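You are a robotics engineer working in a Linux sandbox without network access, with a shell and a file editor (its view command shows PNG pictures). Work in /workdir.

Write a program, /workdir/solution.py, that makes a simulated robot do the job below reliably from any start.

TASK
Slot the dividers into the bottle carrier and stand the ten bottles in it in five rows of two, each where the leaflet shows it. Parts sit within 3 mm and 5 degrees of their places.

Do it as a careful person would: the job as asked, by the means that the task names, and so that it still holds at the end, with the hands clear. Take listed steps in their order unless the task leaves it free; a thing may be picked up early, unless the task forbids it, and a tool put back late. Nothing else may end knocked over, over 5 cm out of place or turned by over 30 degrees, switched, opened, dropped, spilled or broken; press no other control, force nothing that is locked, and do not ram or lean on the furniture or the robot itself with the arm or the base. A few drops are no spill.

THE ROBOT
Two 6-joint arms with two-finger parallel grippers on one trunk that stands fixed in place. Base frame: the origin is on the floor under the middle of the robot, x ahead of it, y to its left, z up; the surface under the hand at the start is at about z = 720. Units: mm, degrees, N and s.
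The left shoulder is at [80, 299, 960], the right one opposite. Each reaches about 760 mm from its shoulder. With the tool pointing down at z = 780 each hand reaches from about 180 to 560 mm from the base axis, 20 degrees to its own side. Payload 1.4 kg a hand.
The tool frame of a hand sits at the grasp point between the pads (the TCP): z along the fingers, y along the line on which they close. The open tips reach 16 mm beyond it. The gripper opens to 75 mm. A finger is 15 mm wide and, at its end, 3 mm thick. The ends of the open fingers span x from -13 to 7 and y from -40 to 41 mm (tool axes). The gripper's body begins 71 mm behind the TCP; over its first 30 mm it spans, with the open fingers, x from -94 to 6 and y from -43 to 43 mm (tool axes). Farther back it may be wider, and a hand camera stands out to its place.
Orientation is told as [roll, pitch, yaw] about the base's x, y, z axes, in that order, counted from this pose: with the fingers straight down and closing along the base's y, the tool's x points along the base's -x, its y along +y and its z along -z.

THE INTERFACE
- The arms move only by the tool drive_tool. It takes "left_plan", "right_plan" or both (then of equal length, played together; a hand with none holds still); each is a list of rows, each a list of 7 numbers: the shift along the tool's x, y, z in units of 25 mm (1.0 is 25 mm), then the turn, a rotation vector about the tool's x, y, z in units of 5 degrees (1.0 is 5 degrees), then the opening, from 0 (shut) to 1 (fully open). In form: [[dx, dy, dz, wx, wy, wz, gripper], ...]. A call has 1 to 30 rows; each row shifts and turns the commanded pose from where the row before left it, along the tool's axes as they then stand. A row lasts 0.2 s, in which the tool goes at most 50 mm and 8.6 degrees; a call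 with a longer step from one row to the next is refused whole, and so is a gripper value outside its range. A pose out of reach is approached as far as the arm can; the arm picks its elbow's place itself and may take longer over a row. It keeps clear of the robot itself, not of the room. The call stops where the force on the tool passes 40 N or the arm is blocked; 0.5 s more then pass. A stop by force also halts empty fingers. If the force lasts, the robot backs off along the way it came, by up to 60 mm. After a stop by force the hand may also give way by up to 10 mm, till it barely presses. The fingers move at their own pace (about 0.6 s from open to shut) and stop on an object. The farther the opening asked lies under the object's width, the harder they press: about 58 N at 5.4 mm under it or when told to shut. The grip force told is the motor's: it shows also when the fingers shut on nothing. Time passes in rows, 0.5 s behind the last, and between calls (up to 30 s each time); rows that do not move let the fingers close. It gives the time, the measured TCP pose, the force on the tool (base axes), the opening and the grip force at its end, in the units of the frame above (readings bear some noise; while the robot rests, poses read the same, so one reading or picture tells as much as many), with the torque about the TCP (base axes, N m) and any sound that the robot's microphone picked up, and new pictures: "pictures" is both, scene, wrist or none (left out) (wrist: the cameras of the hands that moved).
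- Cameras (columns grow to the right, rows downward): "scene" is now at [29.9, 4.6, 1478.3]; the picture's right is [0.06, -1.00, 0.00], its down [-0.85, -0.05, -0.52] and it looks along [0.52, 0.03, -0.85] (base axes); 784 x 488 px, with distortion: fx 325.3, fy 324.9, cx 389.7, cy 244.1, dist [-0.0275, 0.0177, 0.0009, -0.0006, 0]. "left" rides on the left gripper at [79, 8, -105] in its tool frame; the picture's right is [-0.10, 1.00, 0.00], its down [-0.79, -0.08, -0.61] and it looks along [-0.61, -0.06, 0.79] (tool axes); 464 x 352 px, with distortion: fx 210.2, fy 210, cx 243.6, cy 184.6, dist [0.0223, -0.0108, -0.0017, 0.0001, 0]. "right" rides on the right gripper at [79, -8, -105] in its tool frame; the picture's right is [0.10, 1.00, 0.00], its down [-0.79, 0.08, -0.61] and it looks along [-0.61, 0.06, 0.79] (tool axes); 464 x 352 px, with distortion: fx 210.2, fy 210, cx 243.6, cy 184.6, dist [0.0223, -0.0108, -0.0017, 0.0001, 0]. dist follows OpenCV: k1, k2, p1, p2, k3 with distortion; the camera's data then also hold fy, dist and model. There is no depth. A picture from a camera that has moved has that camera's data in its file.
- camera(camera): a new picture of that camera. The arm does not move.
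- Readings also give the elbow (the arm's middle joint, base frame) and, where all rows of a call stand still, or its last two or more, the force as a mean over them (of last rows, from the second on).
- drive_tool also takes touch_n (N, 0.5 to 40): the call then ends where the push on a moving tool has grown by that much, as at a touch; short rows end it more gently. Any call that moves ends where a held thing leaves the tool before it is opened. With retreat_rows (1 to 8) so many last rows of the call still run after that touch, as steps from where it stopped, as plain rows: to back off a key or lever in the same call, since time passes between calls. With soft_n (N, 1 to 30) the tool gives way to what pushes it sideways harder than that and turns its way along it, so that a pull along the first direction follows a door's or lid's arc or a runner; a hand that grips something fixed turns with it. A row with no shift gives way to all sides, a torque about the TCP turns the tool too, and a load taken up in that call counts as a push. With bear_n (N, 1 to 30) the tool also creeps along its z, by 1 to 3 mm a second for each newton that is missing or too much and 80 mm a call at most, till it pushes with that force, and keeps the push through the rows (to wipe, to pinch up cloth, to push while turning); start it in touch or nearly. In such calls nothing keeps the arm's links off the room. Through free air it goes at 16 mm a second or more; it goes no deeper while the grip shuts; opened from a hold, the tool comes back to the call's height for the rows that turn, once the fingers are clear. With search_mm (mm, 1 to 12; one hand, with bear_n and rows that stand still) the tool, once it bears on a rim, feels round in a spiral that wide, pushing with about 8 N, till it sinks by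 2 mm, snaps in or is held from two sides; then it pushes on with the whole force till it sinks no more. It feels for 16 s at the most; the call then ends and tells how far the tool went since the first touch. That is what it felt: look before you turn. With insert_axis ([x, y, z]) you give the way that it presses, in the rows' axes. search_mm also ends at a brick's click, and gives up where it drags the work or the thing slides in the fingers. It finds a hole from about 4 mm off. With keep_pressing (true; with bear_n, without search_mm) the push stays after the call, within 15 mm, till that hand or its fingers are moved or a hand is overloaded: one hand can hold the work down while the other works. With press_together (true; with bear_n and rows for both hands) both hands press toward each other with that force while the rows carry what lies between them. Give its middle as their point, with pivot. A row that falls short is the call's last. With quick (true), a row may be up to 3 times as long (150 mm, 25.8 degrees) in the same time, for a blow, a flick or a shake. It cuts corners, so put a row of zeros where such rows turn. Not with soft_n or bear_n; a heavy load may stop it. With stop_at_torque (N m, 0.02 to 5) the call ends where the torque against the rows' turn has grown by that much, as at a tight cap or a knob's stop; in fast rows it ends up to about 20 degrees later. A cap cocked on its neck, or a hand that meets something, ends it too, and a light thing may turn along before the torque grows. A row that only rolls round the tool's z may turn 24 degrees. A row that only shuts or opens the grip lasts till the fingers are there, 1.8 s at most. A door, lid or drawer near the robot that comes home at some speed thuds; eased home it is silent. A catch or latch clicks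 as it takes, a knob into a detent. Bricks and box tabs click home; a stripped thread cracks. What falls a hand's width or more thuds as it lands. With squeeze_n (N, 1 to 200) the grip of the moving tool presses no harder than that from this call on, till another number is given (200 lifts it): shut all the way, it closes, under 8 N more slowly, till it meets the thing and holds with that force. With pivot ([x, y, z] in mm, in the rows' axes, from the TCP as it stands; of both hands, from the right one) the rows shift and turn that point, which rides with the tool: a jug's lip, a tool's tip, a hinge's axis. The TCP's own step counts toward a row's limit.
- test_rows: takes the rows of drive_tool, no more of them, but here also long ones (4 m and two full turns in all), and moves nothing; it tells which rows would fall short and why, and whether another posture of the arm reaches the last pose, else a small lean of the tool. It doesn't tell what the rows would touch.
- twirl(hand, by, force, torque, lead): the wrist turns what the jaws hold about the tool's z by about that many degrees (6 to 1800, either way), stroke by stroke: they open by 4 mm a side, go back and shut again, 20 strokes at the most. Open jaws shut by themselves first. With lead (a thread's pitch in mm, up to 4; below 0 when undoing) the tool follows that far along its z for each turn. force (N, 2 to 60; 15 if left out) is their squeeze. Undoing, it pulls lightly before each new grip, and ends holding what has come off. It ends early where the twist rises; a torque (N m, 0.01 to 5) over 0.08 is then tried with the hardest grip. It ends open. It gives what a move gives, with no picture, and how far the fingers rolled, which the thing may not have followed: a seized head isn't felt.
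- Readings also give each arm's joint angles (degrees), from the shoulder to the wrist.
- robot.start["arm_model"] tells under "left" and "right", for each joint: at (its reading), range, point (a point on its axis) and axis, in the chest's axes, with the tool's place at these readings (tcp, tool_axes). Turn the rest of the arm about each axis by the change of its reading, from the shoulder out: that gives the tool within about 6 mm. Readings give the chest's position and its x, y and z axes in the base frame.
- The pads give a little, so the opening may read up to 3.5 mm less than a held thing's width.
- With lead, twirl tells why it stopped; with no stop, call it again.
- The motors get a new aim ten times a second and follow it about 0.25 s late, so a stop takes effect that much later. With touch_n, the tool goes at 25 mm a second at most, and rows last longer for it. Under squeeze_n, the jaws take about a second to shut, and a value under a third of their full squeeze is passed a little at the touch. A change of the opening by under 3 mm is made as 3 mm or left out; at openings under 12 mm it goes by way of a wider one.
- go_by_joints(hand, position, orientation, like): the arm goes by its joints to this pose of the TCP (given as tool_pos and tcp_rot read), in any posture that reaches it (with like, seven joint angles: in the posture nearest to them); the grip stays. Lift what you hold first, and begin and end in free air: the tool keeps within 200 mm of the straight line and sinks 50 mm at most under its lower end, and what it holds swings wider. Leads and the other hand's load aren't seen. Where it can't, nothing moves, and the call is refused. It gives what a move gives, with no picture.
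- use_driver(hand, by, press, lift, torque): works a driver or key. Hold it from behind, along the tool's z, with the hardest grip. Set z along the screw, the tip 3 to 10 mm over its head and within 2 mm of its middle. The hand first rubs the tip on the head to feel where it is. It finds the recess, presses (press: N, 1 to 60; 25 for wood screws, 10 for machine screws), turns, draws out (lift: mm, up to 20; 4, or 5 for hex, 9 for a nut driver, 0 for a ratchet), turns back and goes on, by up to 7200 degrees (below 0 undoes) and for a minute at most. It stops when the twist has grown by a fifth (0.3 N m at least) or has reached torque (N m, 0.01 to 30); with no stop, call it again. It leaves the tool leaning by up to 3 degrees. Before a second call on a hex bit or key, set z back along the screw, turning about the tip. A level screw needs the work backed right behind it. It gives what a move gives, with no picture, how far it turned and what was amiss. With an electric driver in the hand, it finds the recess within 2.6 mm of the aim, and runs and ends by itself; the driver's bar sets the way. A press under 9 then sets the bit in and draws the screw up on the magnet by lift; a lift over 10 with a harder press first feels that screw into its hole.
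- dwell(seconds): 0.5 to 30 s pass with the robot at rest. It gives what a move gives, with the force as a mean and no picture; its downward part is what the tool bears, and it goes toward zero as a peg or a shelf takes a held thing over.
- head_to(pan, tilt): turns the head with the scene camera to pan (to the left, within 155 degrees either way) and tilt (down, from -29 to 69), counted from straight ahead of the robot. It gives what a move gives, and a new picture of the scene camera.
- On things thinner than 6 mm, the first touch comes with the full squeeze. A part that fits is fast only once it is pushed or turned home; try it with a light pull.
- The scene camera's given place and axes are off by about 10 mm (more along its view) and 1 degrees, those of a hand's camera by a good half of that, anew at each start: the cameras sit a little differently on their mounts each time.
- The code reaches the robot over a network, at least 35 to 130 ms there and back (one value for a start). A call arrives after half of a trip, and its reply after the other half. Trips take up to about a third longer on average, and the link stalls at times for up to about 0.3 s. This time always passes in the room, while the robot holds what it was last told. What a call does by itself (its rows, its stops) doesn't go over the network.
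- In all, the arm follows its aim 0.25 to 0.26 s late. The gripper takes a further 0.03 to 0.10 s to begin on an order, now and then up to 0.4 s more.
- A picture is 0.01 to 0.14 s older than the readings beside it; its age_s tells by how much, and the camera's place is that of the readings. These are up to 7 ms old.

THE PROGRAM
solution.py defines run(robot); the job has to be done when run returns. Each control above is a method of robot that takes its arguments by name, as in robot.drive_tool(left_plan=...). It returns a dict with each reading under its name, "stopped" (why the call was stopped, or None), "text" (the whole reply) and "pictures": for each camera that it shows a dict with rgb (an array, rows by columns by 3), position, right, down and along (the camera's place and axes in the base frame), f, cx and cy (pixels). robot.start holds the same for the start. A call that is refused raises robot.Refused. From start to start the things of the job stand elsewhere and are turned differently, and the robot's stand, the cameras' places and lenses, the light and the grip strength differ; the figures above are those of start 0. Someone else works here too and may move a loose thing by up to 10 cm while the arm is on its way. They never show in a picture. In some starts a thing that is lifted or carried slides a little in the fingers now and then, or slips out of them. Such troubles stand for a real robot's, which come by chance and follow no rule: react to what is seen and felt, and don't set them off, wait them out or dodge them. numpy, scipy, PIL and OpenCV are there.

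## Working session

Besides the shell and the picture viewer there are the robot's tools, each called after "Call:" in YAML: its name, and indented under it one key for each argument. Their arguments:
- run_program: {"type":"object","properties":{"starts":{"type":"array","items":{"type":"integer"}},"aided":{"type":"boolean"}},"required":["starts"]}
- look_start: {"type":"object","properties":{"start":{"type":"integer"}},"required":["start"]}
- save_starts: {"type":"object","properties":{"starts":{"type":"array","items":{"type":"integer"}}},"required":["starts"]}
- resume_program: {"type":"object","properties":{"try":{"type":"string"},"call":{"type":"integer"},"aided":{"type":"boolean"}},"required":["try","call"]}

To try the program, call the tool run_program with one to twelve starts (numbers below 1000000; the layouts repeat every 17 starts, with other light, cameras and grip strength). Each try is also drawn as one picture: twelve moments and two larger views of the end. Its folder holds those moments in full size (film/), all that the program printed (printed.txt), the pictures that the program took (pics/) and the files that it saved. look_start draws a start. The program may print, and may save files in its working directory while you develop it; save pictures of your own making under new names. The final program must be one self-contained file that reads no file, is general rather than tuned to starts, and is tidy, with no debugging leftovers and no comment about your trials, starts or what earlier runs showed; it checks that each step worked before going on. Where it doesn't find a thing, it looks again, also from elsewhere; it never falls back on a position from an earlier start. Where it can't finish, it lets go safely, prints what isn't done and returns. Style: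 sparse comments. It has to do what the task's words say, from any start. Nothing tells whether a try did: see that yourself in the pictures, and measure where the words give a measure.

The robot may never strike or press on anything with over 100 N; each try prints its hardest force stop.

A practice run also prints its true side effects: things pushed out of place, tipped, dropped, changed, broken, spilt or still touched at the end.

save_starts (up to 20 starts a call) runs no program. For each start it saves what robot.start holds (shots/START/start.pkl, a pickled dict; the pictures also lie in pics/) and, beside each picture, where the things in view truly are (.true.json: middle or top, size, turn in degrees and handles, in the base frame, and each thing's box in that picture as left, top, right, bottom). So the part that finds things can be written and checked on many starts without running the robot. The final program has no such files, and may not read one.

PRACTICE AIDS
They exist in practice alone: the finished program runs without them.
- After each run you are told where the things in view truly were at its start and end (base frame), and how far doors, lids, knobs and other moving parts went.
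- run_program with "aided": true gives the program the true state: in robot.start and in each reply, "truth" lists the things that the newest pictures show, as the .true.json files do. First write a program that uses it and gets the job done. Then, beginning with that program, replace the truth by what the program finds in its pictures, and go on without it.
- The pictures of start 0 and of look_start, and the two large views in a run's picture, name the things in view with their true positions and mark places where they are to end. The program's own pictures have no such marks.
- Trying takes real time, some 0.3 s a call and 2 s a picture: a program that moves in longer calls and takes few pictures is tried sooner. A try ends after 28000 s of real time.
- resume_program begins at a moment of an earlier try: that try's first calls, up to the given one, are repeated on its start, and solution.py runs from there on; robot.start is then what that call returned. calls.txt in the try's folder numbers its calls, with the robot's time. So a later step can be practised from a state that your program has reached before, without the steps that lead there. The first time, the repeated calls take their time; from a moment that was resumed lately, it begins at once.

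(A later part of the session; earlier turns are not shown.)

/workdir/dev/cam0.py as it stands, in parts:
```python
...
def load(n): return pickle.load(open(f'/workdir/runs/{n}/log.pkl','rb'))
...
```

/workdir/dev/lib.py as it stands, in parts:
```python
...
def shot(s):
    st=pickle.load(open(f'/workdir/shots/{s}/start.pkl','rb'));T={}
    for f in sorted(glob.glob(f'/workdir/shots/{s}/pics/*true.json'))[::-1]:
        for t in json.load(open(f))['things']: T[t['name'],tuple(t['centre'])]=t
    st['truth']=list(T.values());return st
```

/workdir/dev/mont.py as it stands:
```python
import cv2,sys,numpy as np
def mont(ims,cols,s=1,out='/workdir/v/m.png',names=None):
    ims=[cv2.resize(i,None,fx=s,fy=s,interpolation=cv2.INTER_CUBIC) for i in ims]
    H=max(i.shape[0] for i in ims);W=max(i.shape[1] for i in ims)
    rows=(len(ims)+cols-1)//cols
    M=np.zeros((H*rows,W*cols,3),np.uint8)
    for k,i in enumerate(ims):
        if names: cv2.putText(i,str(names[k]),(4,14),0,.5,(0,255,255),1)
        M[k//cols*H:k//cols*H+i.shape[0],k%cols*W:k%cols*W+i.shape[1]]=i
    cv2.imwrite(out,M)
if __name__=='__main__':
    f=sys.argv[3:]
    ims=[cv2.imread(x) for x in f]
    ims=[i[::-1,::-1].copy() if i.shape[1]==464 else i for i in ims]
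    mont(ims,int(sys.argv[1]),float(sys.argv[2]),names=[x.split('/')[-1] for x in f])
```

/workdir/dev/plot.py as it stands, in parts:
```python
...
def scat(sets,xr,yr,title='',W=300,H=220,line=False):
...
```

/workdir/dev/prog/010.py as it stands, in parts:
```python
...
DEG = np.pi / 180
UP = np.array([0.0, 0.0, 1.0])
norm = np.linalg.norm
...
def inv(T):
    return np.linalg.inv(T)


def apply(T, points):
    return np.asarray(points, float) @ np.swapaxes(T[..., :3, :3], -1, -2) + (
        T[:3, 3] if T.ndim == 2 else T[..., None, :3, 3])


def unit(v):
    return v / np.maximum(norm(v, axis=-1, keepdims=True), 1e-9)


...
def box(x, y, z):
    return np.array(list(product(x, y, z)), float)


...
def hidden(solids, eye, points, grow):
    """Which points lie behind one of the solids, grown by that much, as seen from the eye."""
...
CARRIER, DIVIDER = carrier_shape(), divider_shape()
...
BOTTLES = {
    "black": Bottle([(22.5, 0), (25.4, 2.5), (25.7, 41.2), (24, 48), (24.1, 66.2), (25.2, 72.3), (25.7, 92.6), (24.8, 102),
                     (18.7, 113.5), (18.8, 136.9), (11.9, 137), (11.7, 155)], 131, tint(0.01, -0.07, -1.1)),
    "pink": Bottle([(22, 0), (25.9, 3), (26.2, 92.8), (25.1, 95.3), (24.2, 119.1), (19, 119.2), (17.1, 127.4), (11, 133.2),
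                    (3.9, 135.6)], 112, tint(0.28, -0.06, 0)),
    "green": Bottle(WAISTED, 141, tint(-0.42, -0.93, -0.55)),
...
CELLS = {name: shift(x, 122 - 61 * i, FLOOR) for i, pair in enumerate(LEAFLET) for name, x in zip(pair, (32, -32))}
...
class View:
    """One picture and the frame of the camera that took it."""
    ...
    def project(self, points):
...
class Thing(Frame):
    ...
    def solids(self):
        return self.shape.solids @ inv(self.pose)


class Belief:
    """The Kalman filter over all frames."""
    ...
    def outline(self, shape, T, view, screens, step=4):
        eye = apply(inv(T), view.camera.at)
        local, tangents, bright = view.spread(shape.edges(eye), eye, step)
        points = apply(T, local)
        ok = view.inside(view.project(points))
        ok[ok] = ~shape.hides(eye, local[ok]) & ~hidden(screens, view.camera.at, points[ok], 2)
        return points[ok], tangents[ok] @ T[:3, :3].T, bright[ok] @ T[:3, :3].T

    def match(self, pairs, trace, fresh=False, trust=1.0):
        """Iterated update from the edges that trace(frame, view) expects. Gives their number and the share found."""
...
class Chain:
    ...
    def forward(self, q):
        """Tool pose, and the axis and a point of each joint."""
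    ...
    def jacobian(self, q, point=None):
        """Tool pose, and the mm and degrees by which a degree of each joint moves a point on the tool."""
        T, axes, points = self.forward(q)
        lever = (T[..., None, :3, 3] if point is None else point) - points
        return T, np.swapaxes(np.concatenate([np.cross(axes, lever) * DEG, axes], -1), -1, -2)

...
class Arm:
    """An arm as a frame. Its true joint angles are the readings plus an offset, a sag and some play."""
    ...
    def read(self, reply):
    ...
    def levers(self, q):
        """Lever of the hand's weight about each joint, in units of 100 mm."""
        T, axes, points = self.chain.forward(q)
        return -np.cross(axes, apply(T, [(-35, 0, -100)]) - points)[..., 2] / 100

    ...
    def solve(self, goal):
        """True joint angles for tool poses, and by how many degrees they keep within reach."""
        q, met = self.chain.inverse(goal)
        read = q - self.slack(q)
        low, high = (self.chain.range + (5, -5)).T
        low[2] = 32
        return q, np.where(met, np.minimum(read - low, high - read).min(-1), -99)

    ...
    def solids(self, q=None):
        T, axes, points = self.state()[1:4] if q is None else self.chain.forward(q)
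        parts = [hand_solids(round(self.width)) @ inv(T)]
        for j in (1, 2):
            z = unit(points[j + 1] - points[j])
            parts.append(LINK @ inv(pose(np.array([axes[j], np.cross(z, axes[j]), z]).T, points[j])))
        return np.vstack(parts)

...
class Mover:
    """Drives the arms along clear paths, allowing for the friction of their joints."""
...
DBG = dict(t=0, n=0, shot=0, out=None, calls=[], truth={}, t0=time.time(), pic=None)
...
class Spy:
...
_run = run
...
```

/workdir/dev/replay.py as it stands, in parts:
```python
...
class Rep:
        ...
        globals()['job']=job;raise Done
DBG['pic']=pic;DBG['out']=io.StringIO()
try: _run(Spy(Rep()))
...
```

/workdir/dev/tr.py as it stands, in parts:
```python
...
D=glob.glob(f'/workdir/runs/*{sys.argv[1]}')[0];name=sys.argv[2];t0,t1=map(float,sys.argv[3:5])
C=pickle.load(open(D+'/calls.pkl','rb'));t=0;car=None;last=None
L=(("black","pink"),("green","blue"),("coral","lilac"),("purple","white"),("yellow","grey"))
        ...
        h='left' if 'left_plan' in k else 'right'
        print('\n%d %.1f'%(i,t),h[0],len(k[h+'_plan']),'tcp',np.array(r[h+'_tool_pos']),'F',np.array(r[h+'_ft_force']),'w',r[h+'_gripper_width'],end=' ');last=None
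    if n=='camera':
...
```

```bash
cd /workdir && awk '$1>=515 && $1<=551' runs/010_start3/out.txt | grep -v -E "  look" | cut -c1-190; python dev/tr.py 010_start3 coral 515 553; (cd dev; python replay.py 010_start14 187,189 1.35 lrs)
```

```text
515.7    follow left 6 coral need [ 0.    2.06  2.07 -1.02  0.   -0.  ] short [ 0.    0.09  0.76 -2.16  0.   -0.  ] way [ 0 -1 -1  1  0  0] err [ -9.65  -5.82 -11.77]
515.7     locate left 1.2 32 0.82
515.7   shot 129 call 450
515.7   hold 0.84 slid [0.5  0.48 0.51] [ 0.34 -0.18 -0.  ] w 46.4
515.7 STAND coral
515.7   travel left room [9.96 8.56] via [350.01 393.19 933.22] [ 437.67    5.99 1012.21] [602.7   -6.89 962.21] lack 0.0 0.0 0.0
524.8    follow left 33 coral need [ 0.58  0.36  1.81 -1.81  0.32  1.27] short [ 0.04 -1.14  0.5  -2.96 -0.74  0.15] way [-1  1 -1  1 -1 -1] err [ -9.73   3.88 -23.5 ]
524.8   shot 130 call 455
524.8   hold 0.81 slid [-0.32 -0.11 -0.11] [ 0.09 -0.15  0.  ] w 46.4
524.8    steer [22.05 -5.09 15.96 -2.07 -3.82  0.93]
526.9     nudge [ 0.   -0.69  0.   -3.59  1.6   0.  ] got [ 0.01 -0.05  0.15 -1.48  0.93 -0.01] urge [0. 0. 0. 0. 0. 0.]
526.9   shot 131 call 457
526.9    steer [13.87 -5.24 12.13 -1.93 -2.38  0.19]
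528.6     nudge [ 0.   -0.59  0.   -2.25  0.93  0.6 ] got [ 0.11 -0.02  0.54 -0.89  0.25  0.76] urge [ 0.   -0.25  0.    0.    0.    0.  ]
528.6   shot 132 call 459
528.6    steer [11.47 -2.52 13.2  -1.21 -1.96 -0.35]
530.2     nudge [ 0.   -0.78  0.   -1.69  0.85  0.  ] got [-0.04  0.02  0.   -0.24  0.33 -0.01] urge [ 0.   -0.5   0.   -0.25  0.25  0.  ]
530.2   shot 133 call 461
530.2    steer [10.   -3.26 12.54 -1.31 -1.61 -0.65]
532.0     nudge [ 0.   -0.77  0.   -1.5   0.52  0.  ] got [-0.12 -0.03  0.37 -0.03  0.14 -0.04] urge [ 0.   -0.75  0.   -0.5   0.5   0.  ]
532.0   shot 134 call 463
532.0    steer [11.49 -4.95 14.89 -1.56 -1.85 -0.68]
535.2    follow left 10 coral need [0.43 2.38 1.88 1.72 0.69 0.02] short [-0.12  1.04  1.01 -0.09 -0.22 -1.14] way [-1  1  1 -1 -1 -1] err [ 5.04 -1.82 18.13]
535.2   shot 135 call 467
535.2   hold 0.77 slid [-16.15  -9.27   1.16] [-3.78  6.53 -0.03] w 46.4
535.2    steer [ 14.39  -3.34 -19.37  -0.91  -7.74   0.66]
537.3     nudge [ 0.    2.79  0.   -3.45  1.08  0.  ] got [-0.06  1.52 -0.04 -4.09  2.05 -0.21] urge [0. 0. 0. 0. 0. 0.]
537.3   shot 136 call 469
537.3    steer [ -2.93  -4.19 -17.63  -0.6   -4.29  -1.07]
539.0     nudge [ 0.    1.42  0.    0.38 -1.17  0.  ] got [ 0.02  0.58 -0.9   0.23  0.02 -0.33] urge [0. 0. 0. 0. 0. 0.]
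539.0   shot 137 call 471
539.0    steer [ -4.09  -4.04 -17.11  -0.8   -4.39  -0.89]
540.6     nudge [ 0.   -1.32  6.47 -5.41 -1.29  0.  ] got [-0.14 -1.96  5.5  -6.41 -0.17 -0.52] urge [ 0.    0.    0.    0.   -0.25  0.  ]
540.6   shot 138 call 473
540.6    steer [ -8.11  -3.72 -18.3    0.19  -2.04  -0.56]
542.4     nudge [ 0.    1.01  0.    1.77 -1.71  0.  ] got [-0.21  0.05 -0.13  0.13 -0.9  -0.26] urge [ 0.   0.   0.   0.  -0.5  0. ]
542.4   shot 139 call 475
542.4    steer [ -7.21  -2.95 -18.12   0.43  -2.38   0.12]
544.1     nudge [ 0.    1.08  0.    1.56 -1.43  0.  ] got [-0.18  0.11 -0.26  0.18 -0.58 -0.13] urge [ 0.    0.25  0.    0.25 -0.5   0.  ]
544.1   shot 140 call 477
544.1    steer [ -6.63  -2.45 -17.71   0.58  -2.72   0.55]
545.8     nudge [ 0.    1.09  0.    1.44 -1.25  0.  ] got [-0.19  0.34 -0.62  0.4  -0.39 -0.14] urge [ 0.   0.5  0.   0.5 -0.5  0. ]
545.8   shot 141 call 479
545.8    steer [ -7.45  -1.98 -16.94   0.61  -3.07   0.87]
547.6    land 22.36 left [20.78  2.15 19.96]
549.2    land 19.96 left [24.24  2.49 18.8 ]
550.9    land 18.8 left [28.41  1.94 16.82]
550.9 TROUBLE the coral does not go down

447 515.7 l 8 tcp [379.  489.6 884.8] F [-1.2 -1.6 -3.2] w 46.4 | true [-263.8  477. ] foot 742.0 tilt 3 
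451 523.2 l 30 tcp [560.8 -13.3 961.4] F [-4.6  4.5 -4.3] w 46.4 
452 524.8 l 5 tcp [591.  -10.7 946.9] F [-0.4  0.1 -2.5] w 46.4 | true [-17.1   2. ] foot 799.0 tilt 4 
456 526.9 l 4 tcp [595.3 -10.8 950.8] F [ 0.1 -0.5 -2.8] w 46.4 | true [-11.1   2.5] foot 803.0 tilt 3 
458 528.6 l 4 tcp [595.8 -12.4 949.7] F [-2.7  1.8 -3.3] w 46.4 | true [-9.   0.6] foot 803.0 tilt 2 
460 530.2 l 4 tcp [596.9 -11.6 950.3] F [ 0.6  0.5 -2.7] w 46.4 | true [-8.1  1.7] foot 804.0 tilt 2 
462 532.0 l 4 tcp [596.8  -9.4 948.2] F [ 2.  -1.9 -2.4] w 46.4 | true [-9.1  2.6] foot 801.0 tilt 2 
464 535.2 l 12 tcp [609.5 -13.4 901.1] F [ 1.2 -0.1  2.2] w 46.4 | true [0.1 0.2] foot 755.0 tilt 6 | true [0.1 0.2] foot 755.0 tilt 6 
468 537.3 l 4 tcp [619.9 -13.  898.1] F [-2.9  2.6  0.7] w 46.4 | true [6.  0.7] foot 751.0 tilt 10 
470 539.0 l 4 tcp [621.6 -14.2 897.6] F [-1.2  1.   0.6] w 46.4 | true [7.  0.7] foot 750.0 tilt 11 
472 540.6 l 4 tcp [620.5 -11.6 898.1] F [ 0.7 -0.1  2.1] w 46.4 | true [6.  1.7] foot 750.0 tilt 11 
474 542.4 l 4 tcp [621.1 -11.9 897.6] F [-0.2  1.5  0.7] w 46.4 | true [6.  1.7] foot 750.0 tilt 11 
476 544.1 l 4 tcp [622.  -11.9 897.4] F [-0.9  2.2  0.9] w 46.4 | true [7.  1.7] foot 750.0 tilt 11 
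478 545.8 l 4 tcp [623.6 -11.6 896.8] F [ 1.3 -0.8  1.2] w 46.4 | true [8.  1.8] foot 749.0 tilt 12 
480 547.6 l 5 tcp [627.2 -11.7 894.8] F [-2.4  2.   0.3] w 46.4 
481 549.2 l 5 tcp [630.6 -11.4 893.7] F [-2.   1.1  0.4] w 46.4 
482 550.9 l 5 tcp [634.7 -12.  891.8] F [-1.1  0.6  0.4] w 46.4 
483 551.9 l 1 tcp [633.  -10.7 889.4] F [ 0.   0.2 -0.4] w 57.4 
```

View /workdir/v/m.png

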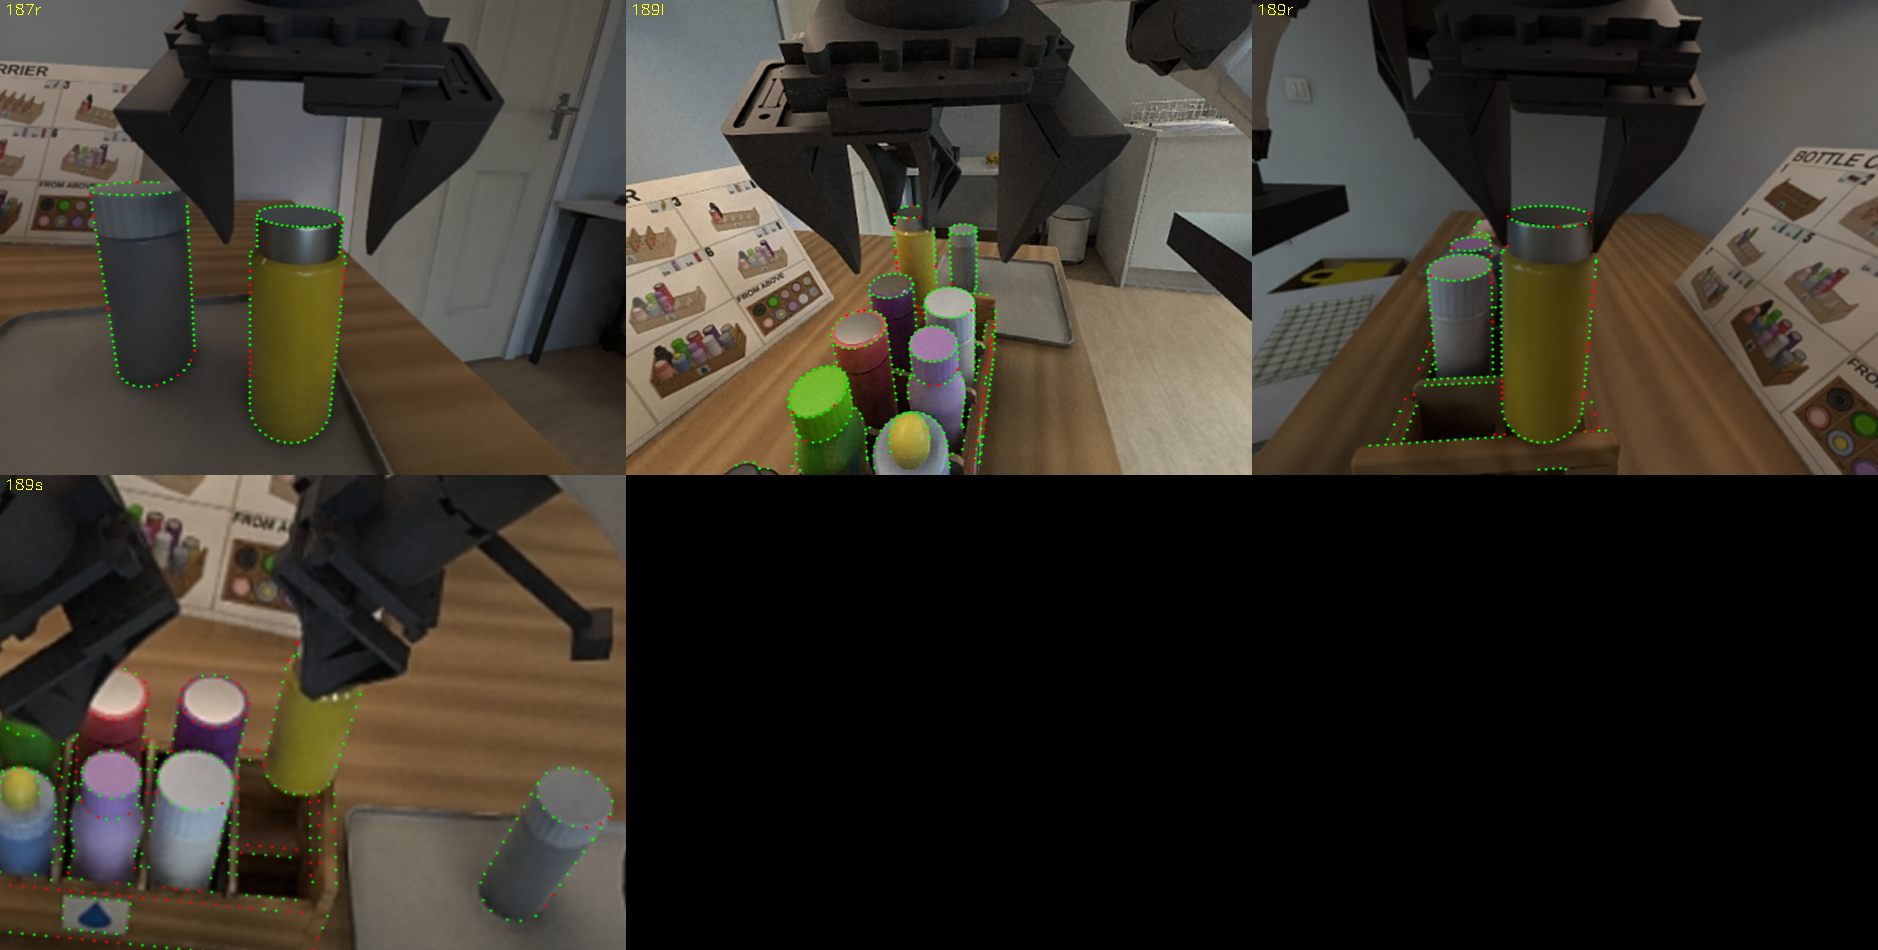

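```bash
cd /workdir/dev && cat > load.py <<'E'
from lib import *
import re
rows=[]
for D in sorted(glob.glob('/workdir/runs/%s_*'%sys.argv[1])):
    C=pickle.load(open(D+'/calls.pkl','rb'));st=C[0][2];B=Belief();A={n:Arm(B,n,st) for n in('left','right')}
    R={round(r['time_s'],1):r for n,k,r in C if not isinstance(r,str) and 'time_s' in r}
    prev=''
    for l in open(D+'/out.txt'):
        m=re.match(r'\s*([\d.]+)\s+follow (\w+) (\d+) (\w+) need \[(.*?)\] short \[(.*?)\] way \[(.*?)\]',l)
        if m:
            a=A[m[2]];r=R[float(m[1])];a.read(r);need,short,way=[np.array(m[i].split(),float) for i in(5,6,7)]
            T,ax,pt=a.chain.forward(a.q);lev=-np.cross(ax,T[:3,3]-pt)[:,2]/100
            rows.append(dict(run=D[-7:],arm=m[2],n=int(m[3]),held=m[4],need=need,way=way,lev=lev,hl=a.levers(a.q),kind='travel' if 'travel' in prev else 'lift' if 'gripped' in prev else 'glide',t=float(m[1]),F=r[m[2]+'_ft_force'][2]))
        prev=l
pickle.dump(rows,open('load.pkl','wb'))
names=list(CELLS)+['divider'];groups=sorted({(r['run'],r['arm']) for r in rows})
use=[r for r in rows if r['held']=='None' or r['kind']!='glide']
from scipy.optimize import least_squares
def model(p,r):
    m=0 if r['held']=='None' else p[names.index(r['held'])];c=np.r_[0,p[11:13],1,p[13],0];g=p[14:20];h=p[20:26];hg=p[26:32];G=p[32:].reshape(-1,2,6)[groups.index((r['run'],r['arm']))]
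    return r['way']*(G[0]+g*abs(c*m*r['lev'])+hg*abs(r['hl']))+G[1]-c*m*r['lev']-h*r['hl']
def res(p): return np.r_[np.concatenate([(model(p,r)-r['need'])*(r['way']!=0) for r in use]),0.3*p[14:32],.5*p[32:].reshape(-1,2,6)[:,1].ravel()]
p=np.r_[np.ones(11)*.5,.1,.1,1,np.zeros(18),np.tile(np.r_[np.ones(6),np.zeros(6)],len(groups))]
p=least_squares(res,p,loss='soft_l1',f_scale=.3,max_nfev=12).x
print(dict(zip(names,p[:11].round(2))));print('c',p[11:14],'g',p[14:20],'h',p[20:26],'hg',p[26:32])
for g,G in zip(groups,p[32:].reshape(-1,2,6)): print(g,G[0],G[1])
for held in(0,1):
  for kind in('travel','lift','glide'):
    e=np.array([np.where(r['way']!=0,(r['need']-model(p,r))*r['way'],np.nan) for r in rows if (r['held']!='None')==held and r['kind']==kind])
    if len(e): print(held,kind,len(e),'med',np.nanmedian(e,0),'mad',1.48*np.nanmedian(abs(e-np.nanmedian(e,0)),0))
for nm in names:
    print(nm,[(r['run'][-2:],round(p[names.index(nm)]+(model(p,r)-r['need'])[3]/r['lev'][3],2)) for r in use if r['held']==nm and r['lev'][3]>.8][:10])
E
python load.py 010
```

```text
{'black': 0.42, 'pink': 0.48, 'green': 0.41, 'blue': 0.43, 'coral': 0.55, 'lilac': 0.38, 'purple': 0.53, 'white': 0.47, 'yellow': 0.45, 'grey': 0.4, 'divider': 0.07}
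c [-0.22 -0.25  0.68] g [ 0.   -1.11 -0.55 -1.61 -0.16 -0.  ] h [ 0.   -0.32 -0.32 -0.84 -0.62 -0.01] hg [ 0.   -0.26 -0.33 -0.76 -0.76 -0.03]
('_start3', 'left') [-0.02  0.78  0.84  0.26  0.1  -0.03] [0.53 0.28 0.11 0.89 0.83 0.89]
('_start3', 'right') [ 0.01  0.79  0.82  0.49 -0.04 -0.01] [0.56 0.1  0.07 0.57 1.13 0.8 ]
('_start5', 'left') [ 0.11  0.73  0.96  0.37  0.18 -0.03] [0.44 0.35 0.08 0.71 0.89 0.96]
('_start5', 'right') [-0.01  0.49  0.97  0.55 -0.06  0.1 ] [0.51 0.05 0.16 0.48 1.04 0.92]
('_start8', 'left') [-0.11  0.73  1.13  0.14 -0.14 -0.18] [ 0.56  0.33 -0.04  0.48  1.08  0.9 ]
('_start8', 'right') [ 0.05  0.9   0.65  0.66 -0.04  0.09] [0.48 0.13 0.17 0.61 1.12 1.06]
('start14', 'left') [0.06 0.88 0.82 0.18 0.14 0.03] [0.49 0.24 0.17 0.68 0.81 1.  ]
('start14', 'right') [ 0.05  0.85  0.62  0.56 -0.16 -0.02] [0.66 0.33 0.23 0.7  1.   0.93]
0 travel 171 med [-0.01 -0.03 -0.01 -0.06  0.02 -0.02] mad [0.12 0.3  0.43 0.4  0.25 0.27]
0 glide 131 med [-0.    0.13  0.01  0.07  0.06  0.09] mad [0.14 0.27 0.36 0.39 0.15 0.2 ]
1 travel 68 med [-0.03 -0.21 -0.06 -0.37 -0.06 -0.  ] mad [0.12 0.52 0.7  0.81 0.42 0.12]
1 lift 65 med [  nan -0.01 -0.08  0.06   nan   nan] mad [ nan 0.2  0.34 0.28  nan  nan]
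1 glide 100 med [-0.    0.18 -0.22  0.13  0.07 -0.02] mad [0.17 0.54 0.51 0.56 0.36 0.2 ]
black [('14', 0.49), ('14', -0.04), ('t3', 0.2), ('t3', -0.29), ('t5', 0.63), ('t5', -0.31), ('t8', 0.72), ('t8', -0.15), ('t8', 0.28)]
pink [('14', -0.05), ('14', 1.07), ('t3', 0.62), ('t5', 1.35), ('t8', -0.44), ('t8', 0.66)]
green [('14', 0.45), ('14', -0.19), ('t3', 0.33), ('t3', 0.27), ('t5', 0.3), ('t5', -0.36), ('t8', 0.49), ('t8', -0.02)]
blue [('14', 0.71), ('14', 0.21), ('t3', 0.41), ('t3', 0.0), ('t5', 0.12), ('t5', -0.14), ('t8', -0.34)]
coral [('14', 0.6), ('14', -0.6), ('t3', 0.51), ('t3', 1.27), ('t5', 0.43), ('t5', -0.4), ('t5', 0.29), ('t8', 0.81), ('t8', -1.17)]
lilac [('14', 0.31), ('14', -0.18), ('t3', 0.61), ('t3', -0.51), ('t5', 0.56), ('t5', -0.65), ('t8', 0.53), ('t8', -0.46)]
purple [('14', 0.59), ('14', 0.23), ('t5', 0.46), ('t5', 1.1), ('t8', 0.6), ('t8', 0.82)]
white [('14', 0.93), ('14', 0.18), ('t5', 0.13), ('t5', 0.42), ('t8', 0.47), ('t8', -2.64)]
yellow [('14', 0.25), ('t5', 0.46), ('t5', 0.92), ('t8', 0.58), ('t8', 0.32)]
grey [('14', 0.22), ('t5', 0.29), ('t5', 0.34), ('t8', 0.52), ('t8', -1.36)]
divider [('14', -0.22), ('14', 0.62), ('14', 0.1), ('14', 0.08), ('t3', 0.06), ('t3', -0.47), ('t3', 0.24), ('t3', 0.66), ('t3', 0.08), ('t3', 0.26)]/workdir/dev/load.py:30: RuntimeWarning: All-NaN slice encountered
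  if len(e): print(held,kind,len(e),'med',np.nanmedian(e,0),'mad',1.48*np.nanmedian(abs(e-np.nanmedian(e,0)),0))
```

```bash
cd /workdir/dev && sed -i "s/need=need,way=way/need=need*way,way=way/" load.py && python load.py 010 2>/dev/null
```

```text
{'black': 1.02, 'pink': 0.48, 'green': 0.99, 'blue': 1.02, 'coral': 1.56, 'lilac': 1.08, 'purple': 1.46, 'white': 1.19, 'yellow': 0.94, 'grey': 0.94, 'divider': 0.22}
c [0.13 0.13 1.21] g [ 0.    0.08  0.25 -0.01  0.11  0.  ] h [ 0.    0.06 -0.04  0.22  0.42  0.1 ] hg [-0.    0.3   0.09  0.41  0.87  0.13]
('_start3', 'left') [0.53 0.4  0.77 1.13 0.74 0.91] [-0.02 -0.01 -0.18 -0.07 -0.04 -0.04]
('_start3', 'right') [0.56 0.29 0.76 0.88 0.89 0.81] [-0.01  0.01 -0.26  0.07 -0.03 -0.03]
('_start5', 'left') [0.49 0.48 0.78 1.02 0.81 0.96] [ 0.07 -0.05 -0.08 -0.02  0.03 -0.03]
('_start5', 'right') [0.51 0.24 0.88 0.81 0.88 0.94] [-0.01 -0.27 -0.13  0.08 -0.05  0.09]
('_start8', 'left') [0.55 0.45 0.64 0.77 0.97 0.92] [-0.11 -0.1   0.09 -0.24 -0.16 -0.2 ]
('_start8', 'right') [0.47 0.32 0.86 1.01 0.95 1.07] [ 0.05  0.11 -0.42  0.12  0.09  0.08]
('start14', 'left') [0.5  0.39 0.87 0.95 0.75 1.01] [ 0.05  0.05 -0.22 -0.18  0.07  0.02]
('start14', 'right') [0.66 0.51 0.94 1.05 0.86 0.93] [ 0.05  0.1  -0.47  0.11 -0.09 -0.03]
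0 travel 171 med [ 0.   -0.01  0.02  0.02  0.02  0.02] mad [0.12 0.23 0.38 0.33 0.19 0.25]
0 glide 131 med [ 0.04  0.   -0.02 -0.01  0.06 -0.11] mad [0.12 0.25 0.33 0.33 0.14 0.17]
1 travel 68 med [-0.   -0.03 -0.05 -0.08 -0.03  0.02] mad [0.11 0.34 0.5  0.5  0.15 0.12]
1 lift 65 med [  nan  0.04 -0.05  0.03   nan   nan] mad [ nan 0.22 0.28 0.26  nan  nan]
1 glide 100 med [-0.02  0.23 -0.01 -0.61 -0.03 -0.11] mad [0.13 0.39 0.54 0.72 0.29 0.2 ]
black [('14', 1.14), ('14', 0.9), ('t3', 0.84), ('t3', 1.19), ('t5', 1.23), ('t5', 1.18), ('t8', 1.35), ('t8', 0.94), ('t8', 0.94)]
pink [('14', 0.7), ('14', 0.0), ('t3', 0.43), ('t5', -0.34), ('t8', 0.32), ('t8', 0.4)]
green [('14', 1.1), ('14', 0.96), ('t3', 0.97), ('t3', 0.54), ('t5', 0.93), ('t5', 1.14), ('t8', 1.12), ('t8', 0.72)]
blue [('14', 1.36), ('14', 0.91), ('t3', 1.04), ('t3', 0.92), ('t5', 0.73), ('t5', 1.02), ('t8', 1.14)]
coral [('14', 1.49), ('14', 1.65), ('t3', 1.39), ('t3', 2.15), ('t5', 1.32), ('t5', 1.51), ('t5', 1.18), ('t8', 1.69), ('t8', 2.21)]
lilac [('14', 0.91), ('14', 0.86), ('t3', 1.19), ('t3', 1.01), ('t5', 1.11), ('t5', 1.22), ('t8', 1.11), ('t8', 1.1)]
purple [('14', 1.44), ('14', 1.05), ('t5', 1.3), ('t5', 1.9), ('t8', 1.44), ('t8', 1.63)]
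white [('14', 1.68), ('14', 0.68), ('t5', 0.91), ('t5', 1.19), ('t8', 1.24), ('t8', 3.46)]
yellow [('14', 0.96), ('t5', 1.13), ('t5', 1.57), ('t8', 1.3), ('t8', 0.96)]
grey [('14', 0.83), ('t5', 0.88), ('t5', 0.23), ('t8', 1.12), ('t8', 1.58)]
divider [('14', -0.12), ('14', 0.71), ('14', 0.22), ('14', 0.2), ('t3', 0.15), ('t3', 0.61), ('t3', 0.34), ('t3', 0.76), ('t3', 0.2), ('t3', 0.37)]
```

```bash
cd /workdir/dev && cat > dump.py <<'E'
# dump.py RUN: replays and stores the drives and the looks
import sys
run=sys.argv[1];sys.argv[2:]=['99999']
src=open('replay.py').read().split("DBG['pic']=pic")[0];exec(src)
DR=[];LK=[]
_d=Mover.drive
def drive(self,arm,commands,**o):
    q0,c0=arm.q,arm.command;r=_d(self,arm,commands,**o)
    DR.append(dict(arm=arm.name,q0=q0,c0=c0,cmd=np.array(commands),q=arm.q,held=arm.held and arm.held.name,by=sys._getframe(1).f_code.co_name,by2=sys._getframe(2).f_code.co_name,by3=sys._getframe(3).f_code.co_name,t=DBG['t']));return r
Mover.drive=drive
rep=Rep()
def pic(job,n):
    for v in job.views:
        k=v.camera.parent.name if v.camera.parent else 'scene'
        f=[x for x in F[max(rep.p-3,0):rep.p] if k in x][-1]
        LK.append(dict(n=n,t=DBG['t'],k=k,f=f,pic={a:b for a,b in v.picture.items() if a!='rgb'},cam=v.camera.pose,
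            th=[(t.name,t.pose,getattr(t.parent,'name',None)) for t in job.things if t.known],arms=[a.solids()[:6 if a.camera is v.camera else None] for a in job.arms],truth=DBG['truth'].get(k)))
DBG['pic']=pic;DBG['out']=io.StringIO()
try: _run(Spy(rep))
except Exception as e: print(repr(e))
pickle.dump((DR,LK),open(D+'/dump.pkl','wb'));print(len(DR),len(LK))
E
(python dump.py 010_start14; python dump.py 010_start3) & (python dump.py 010_start5; python dump.py 010_start8); wait
```

```text
297 425
284 410
LinAlgError('SVD did not converge')
303 429
KeyError(<__main__.Thing object at 0x7fe69174c6e0>)
228 316
```

```bash
cd /workdir/dev && cat plot.py; cat > load2.py <<'E'
from lib import *
W=dict(black=1.8,pink=.85,green=1.8,blue=1.8,coral=2.65,lilac=1.8,purple=2.65,white=2.1,yellow=1.65,grey=1.65,divider=.35);W[None]=0
R=[]
for gi,D in enumerate(sorted(glob.glob('/workdir/runs/010_*'))):
    st=pickle.load(open(D+'/calls.pkl','rb'))[0][2];B=Belief();A={n:Arm(B,n,st) for n in('left','right')}
    for d in pickle.load(open(D+'/dump.pkl','rb'))[0]:
        if d['by']!='follow' or (d['held'] and d['by2']=='glide' and d['by3']!='pick'): continue
        a=A[d['arm']];T,ax,pt=a.chain.forward(d['q']);c=d['cmd']
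        lv=lambda p:-np.cross(ax,p-pt)[:,2]/100
        way=np.sign((c[-2]-c[-1]).round(4))
        R.append(dict(g=gi*2+(d['arm']=='right'),way=way,need=c[-2]-d['q'],L=W[d['held']]*lv(T[:3,3])*5.73/np.array([80,80,80,10,10,10]),hl=a.levers(d['q']),el=lv(pt[2])*[1,1,0,0,0,0],wl=lv(pt[3])*[1,1,1,0,0,0],
          v=(c[-3]-c[-4])*way,v2=(c[-4]-c[-5])*way if len(c)>4 else 0*way,mv=(d['q']-d['q0'])*way,q=d['q'],end=c[-1]-d['q']))
K={k:np.array([r[k] for r in R]) for k in R[0]}
pickle.dump(K,open('K.pkl','wb'))
def fit(j,names):
    ok=(K['way'][:,j]!=0)&(K['v'][:,j]>0.03)&(K['v'][:,j]<1.6);f={k:(v[ok,j] if v.ndim>1 else v[ok]) for k,v in K.items()};f['abs']=abs;f['np']=np;f['WAY']=K['way'][ok];f['V']=(K['v']*K['way'])[ok].clip(-1.6,1.6)
    G=np.eye(8)[f['g']];X=np.c_[np.array([eval(n,{},f)+0*f['way'] for n in names]).T,G*f['way'][:,None],G];y=f['need'];w=np.ones(len(y));P=np.diag(np.r_[np.full(len(names),.01),np.ones(16)*2])
    for _ in range(8):
        p=np.linalg.solve(X.T*w@X+P,X.T*w@y);e=y-X@p;w=1/np.sqrt(1+(e/.3)**2)
    n=len(names);print('j%d'%(j+1),len(y),'mad %.2f'%(1.48*np.median(abs(e))),dict(zip(names,p.round(2))),'sd grp',p[n:n+8].std().round(2),p[n+8:].std().round(2));return f,e
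for j in range(6):
    base=['way','1']+['L','hl','way*abs(hl)','way*abs(L)']*(j in(1,2,3,4))
    fit(j,base);fit(j,base+['way*v']+['el','way*el']*(j==1)+['wl']*(j in(1,2)))
    if j in(1,2,3): fit(j,base+['V[:,1]','V[:,2]','V[:,3]']+['WAY[:,%d]'%i for i in (1,2,3) if i!=j])
E
python load2.py
```

```text
import cv2,numpy as np
from mont import mont
def scat(sets,xr,yr,title='',W=300,H=220,line=False):
    im=np.full((H,W,3),255,np.uint8)
    f=lambda x,y:(int((x-xr[0])/(xr[1]-xr[0])*W),int(H-(y-yr[0])/(yr[1]-yr[0])*H))
    for x in range(int(np.ceil(xr[0])),int(xr[1])+1): cv2.line(im,f(x,yr[0]),f(x,yr[1]),(120,)*3 if x==0 else (215,)*3)
    for y in range(int(np.ceil(yr[0])),int(yr[1])+1): cv2.line(im,f(xr[0],y),f(xr[1],y),(120,)*3 if y==0 else (215,)*3)
    for (X,Y),c in zip(sets,[(0,0,255),(255,0,0),(0,150,0),(0,0,0)]):
        for x,y in zip(X,Y): cv2.circle(im,f(x,y),2,c,-1)
    cv2.putText(im,title,(3,12),0,.45,(0,0,0));cv2.rectangle(im,(0,0),(W-1,H-1),0)
    return im
j1 189 mad 0.11 {'way': 0.53, '1': 0.01} sd grp 0.05 0.04
j1 189 mad 0.10 {'way': 0.56, '1': 0.0, 'way*v': -0.04} sd grp 0.05 0.04
j2 408 mad 0.25 {'way': 0.37, '1': -0.02, 'L': -1.07, 'hl': -0.06, 'way*abs(hl)': 0.31, 'way*abs(L)': 0.07} sd grp 0.08 0.1
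j2 408 mad 0.25 {'way': 0.53, '1': 0.1, 'L': -1.11, 'hl': 0.02, 'way*abs(hl)': 0.21, 'way*abs(L)': 0.12, 'way*v': 0.06, 'el': 0.05, 'way*el': 0.15, 'wl': -0.15} sd grp 0.09 0.1
j2 408 mad 0.25 {'way': 0.35, '1': 0.03, 'L': -1.08, 'hl': -0.07, 'way*abs(hl)': 0.3, 'way*abs(L)': 0.07, 'V[:,1]': 0.01, 'V[:,2]': -0.09, 'V[:,3]': -0.03, 'WAY[:,2]': 0.04, 'WAY[:,3]': -0.0} sd grp 0.08 0.1
j3 361 mad 0.37 {'way': 0.73, '1': -0.23, 'L': -1.05, 'hl': 0.04, 'way*abs(hl)': 0.12, 'way*abs(L)': 0.24} sd grp 0.06 0.16
j3 361 mad 0.35 {'way': 0.77, '1': -0.26, 'L': -1.02, 'hl': -0.02, 'way*abs(hl)': 0.09, 'way*abs(L)': 0.25, 'way*v': 0.14, 'wl': 0.1} sd grp 0.07 0.15
j3 361 mad 0.34 {'way': 0.72, '1': -0.16, 'L': -1.02, 'hl': 0.03, 'way*abs(hl)': 0.11, 'way*abs(L)': 0.31, 'V[:,1]': -0.06, 'V[:,2]': 0.11, 'V[:,3]': 0.08, 'WAY[:,1]': -0.0, 'WAY[:,3]': -0.05} sd grp 0.06 0.15
j4 344 mad 0.34 {'way': 0.93, '1': -0.02, 'L': -1.01, 'hl': -0.2, 'way*abs(hl)': 0.4, 'way*abs(L)': 0.01} sd grp 0.11 0.12
j4 344 mad 0.33 {'way': 0.82, '1': -0.02, 'L': -1.01, 'hl': -0.18, 'way*abs(hl)': 0.4, 'way*abs(L)': 0.01, 'way*v': 0.16} sd grp 0.11 0.12
j4 344 mad 0.34 {'way': 0.74, '1': 0.01, 'L': -1.06, 'hl': -0.21, 'way*abs(hl)': 0.35, 'way*abs(L)': 0.03, 'V[:,1]': -0.09, 'V[:,2]': -0.13, 'V[:,3]': 0.09, 'WAY[:,1]': -0.04, 'WAY[:,2]': -0.1} sd grp 0.11 0.13
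j5 197 mad 0.15 {'way': 0.88, '1': -0.01, 'L': -1.17, 'hl': -0.55, 'way*abs(hl)': 0.74, 'way*abs(L)': 0.16} sd grp 0.07 0.07
j5 197 mad 0.15 {'way': 0.82, '1': 0.0, 'L': -1.12, 'hl': -0.55, 'way*abs(hl)': 0.69, 'way*abs(L)': 0.1, 'way*v': 0.14} sd grp 0.07 0.07
j6 188 mad 0.16 {'way': 0.96, '1': 0.01} sd grp 0.08 0.08
j6 188 mad 0.16 {'way': 0.86, '1': 0.0, 'way*v': 0.17} sd grp 0.08 0.08
```

```bash
cd /workdir/dev && cat >> load2.py <<'E'
from plot import *
ims=[]
for j in(1,2,3):
    f,e=fit(j,['way','1','L','hl','way*abs(hl)','way*abs(L)'])
    for nm,x in(('q/10',f['q']/10),('v*3',f['v']*3),('logmv',np.log2(abs(f['mv'])+.1)),('hl',f['hl']),('g',f['g']+np.random.rand(len(e))*.7)):
        ims.append(scat([(x[f['way']==s],(e*f['way'])[f['way']==s]) for s in(1,-1)],(x.min()-.1,x.max()+.1),(-1.5,1.5),'j%d %s'%(j+1,nm),W=360))
mont(ims,5)
E
python load2.py | tail -3
```

```text
j2 408 mad 0.25 {'way': 0.37, '1': -0.02, 'L': -1.07, 'hl': -0.06, 'way*abs(hl)': 0.31, 'way*abs(L)': 0.07} sd grp 0.08 0.1
j3 361 mad 0.37 {'way': 0.73, '1': -0.23, 'L': -1.05, 'hl': 0.04, 'way*abs(hl)': 0.12, 'way*abs(L)': 0.24} sd grp 0.06 0.16
j4 344 mad 0.34 {'way': 0.93, '1': -0.02, 'L': -1.01, 'hl': -0.2, 'way*abs(hl)': 0.4, 'way*abs(L)': 0.01} sd grp 0.11 0.12
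```

View /workdir/v/m.png

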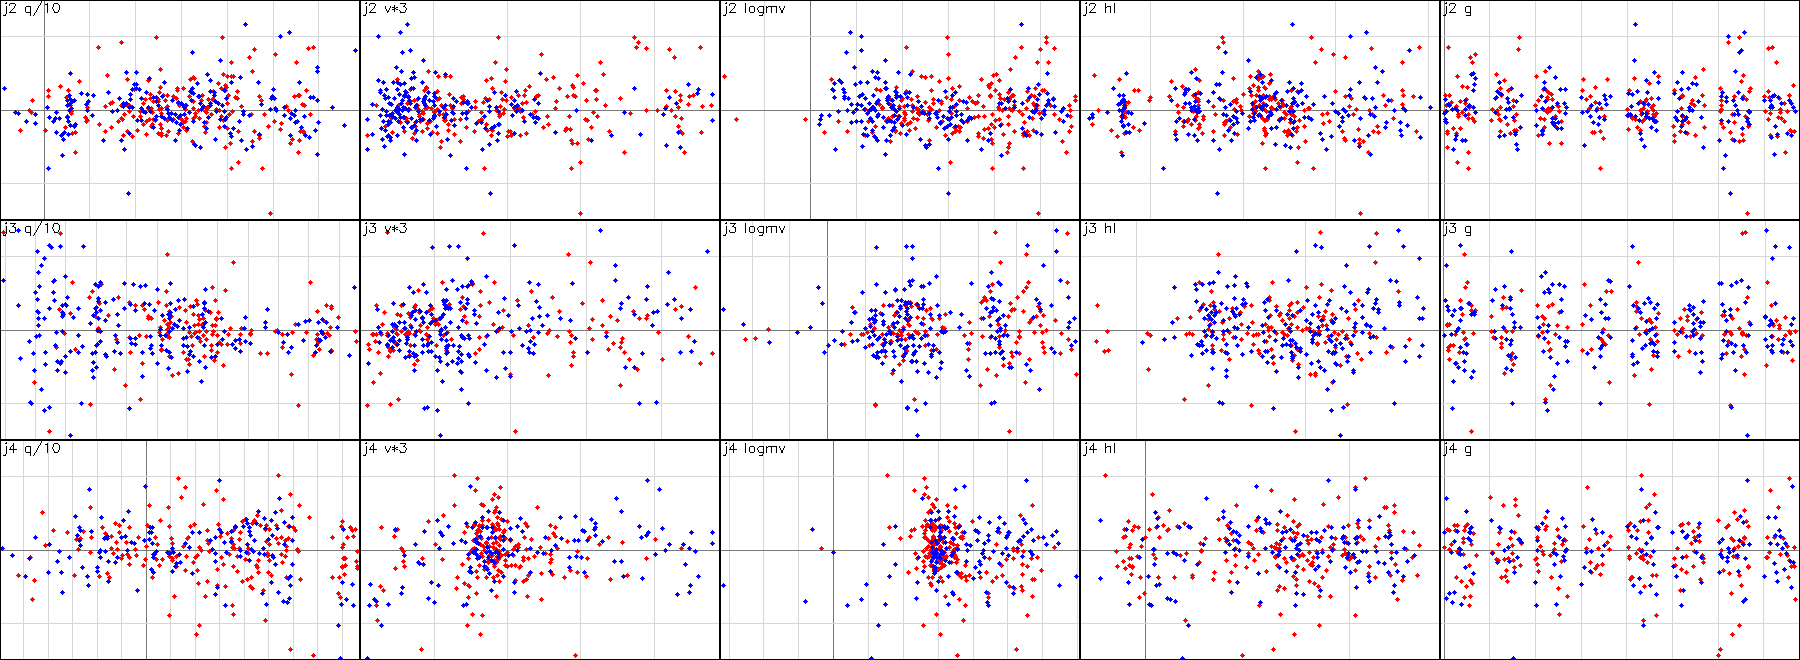

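```bash
cd /workdir/dev && cat > load3.py <<'E'
from lib import *
from plot import *
K=pickle.load(open('K.pkl','rb'));w,L,hl=K['way'],K['L'],K['hl']
pred=w*(np.array([.53,.37,.73,.93,.88,.96])+abs(hl)*[0,.31,.12,.4,.6,0]+abs(L)*[0,.1,.2,.03,.1,0])-1.04*L-hl*[0,.06,.03,.2,.4,0]
e=K['need']-pred;ok=(K['v'][:,1:4]>.03).all(1)&(K['v'][:,1:4]<1.6).all(1)
print(np.corrcoef(e[ok,1:4].T))
st=shot(0);a=Arm(Belief(),'left',st);T,J=a.chain.jacobian(K['q'])
_,ax,pt=a.chain.forward(K['q'])
wr=(np.cross(ax[:,1:3],pt[:,3:4]-pt[:,1:3])*DEG*e[:,1:3,None]).sum(1);u=unit(pt[:,3]-pt[:,1]);rad=(wr*u).sum(1)
ims=[]
for g in range(8):
    k=np.flatnonzero(ok&(K['g']==g));x=np.arange(len(k))/5
    ims.append(scat([(x[w[k,2]==s],rad[k][w[k,2]==s]) for s in(1,-1)]+[(x,e[k,1:4].sum(1))],(0,x.max()),(-3,3),'g%d'%g,W=440))
mont(ims,4)
E
python load3.py
```

```text
[[ 1.   -0.66  0.4 ]
 [-0.66  1.   -0.69]
 [ 0.4  -0.69  1.  ]]
```

View /workdir/v/m.png

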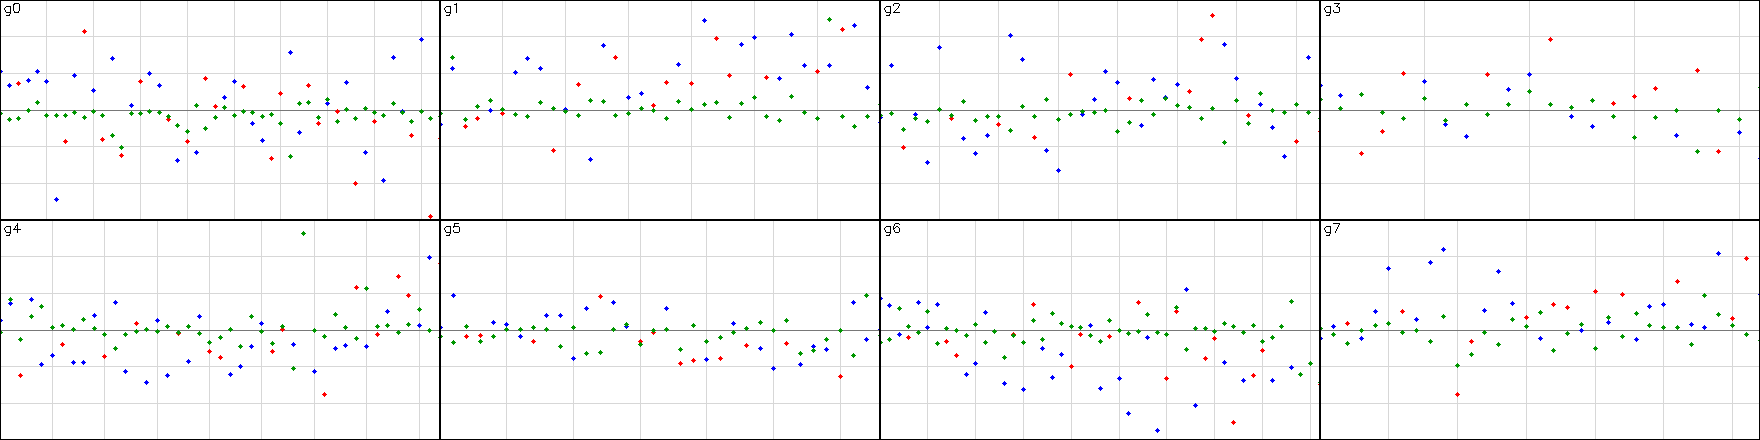

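```bash
cd /workdir/dev && cat > lk.py <<'E'
from lib import *
class Cam:
    parent=None
    def __init__(s,T): s.pose=T;s.at=T[:3,3]
LK=[dict(o,run=D) for D in sorted(glob.glob('/workdir/runs/%s_*'%os.environ.get('RUN','010'))) for o in pickle.load(open(D+'/dump.pkl','rb'))[1]]
SH=dict(BOTTLES,carrier=CARRIER,divider=DIVIDER)
def view(o): return View(dict(o['pic'],rgb=cv2.imread(o['f'])[:,:,::-1].copy()),Cam(o['cam']))
def screens(o,i): return np.vstack([SH[n].solids@inv(T) for k,(n,T,p) in enumerate(o['th']) if k!=i]+o['arms'])
E
cat > crops.py <<'E'
from lk import *
B=Belief();ims=[];nm=[]
for name in('black','pink','green','blue','coral','white','yellow','grey'):
    c=[]
    for o in LK:
        for i,(n,T,p) in enumerate(o['th']):
            if n!=name or p in('left','right') or o['k']=='scene' or T[2,2]<.99: continue
            top=apply(T,UP*(SH[n].height-22));l=apply(inv(o['cam']),top)
            if l[2]>0 and abs(l[0])<.6*l[2] and abs(l[1])<.4*l[2] and norm(l)<220: c.append((norm(l)+.7*abs(o['cam'][2,3]-top[2])+300*hidden(screens(o,i),o['cam'][:3,3],top+box((-18,18),(-18,18),(-15,15)),0).mean(),i,o,top))
    c.sort(key=lambda x:x[0]);seen=[]
    for d,i,o,top in c:
        if o['run'] in seen or len(seen)>1: continue
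        seen.append(o['run']);v=view(o);u=v.project(top);r=int(38*210/apply(inv(o['cam']),top)[2]);s=310/(2*r)
        im=cv2.warpAffine(v.rgb[:,:,::-1].copy(),np.array([[-s,0,155+s*u[0]],[0,-s,155+s*u[1]]]),(310,310),flags=cv2.INTER_CUBIC);im=np.uint8(255*(im/255)**.7)
        if len(sys.argv)>1:
            for p in v.project(B.outline(SH[name],o['th'][i][1],v,screens(o,i),3)[0]): cv2.circle(im,tuple(np.int32((155-s*(p-u))*16).tolist()),14,(0,255,0),-1,cv2.LINE_AA,4)
        ims.append(im);nm.append(name)
mont(ims,6,names=nm)
E
python crops.py 1
```

```text
(no output)
```

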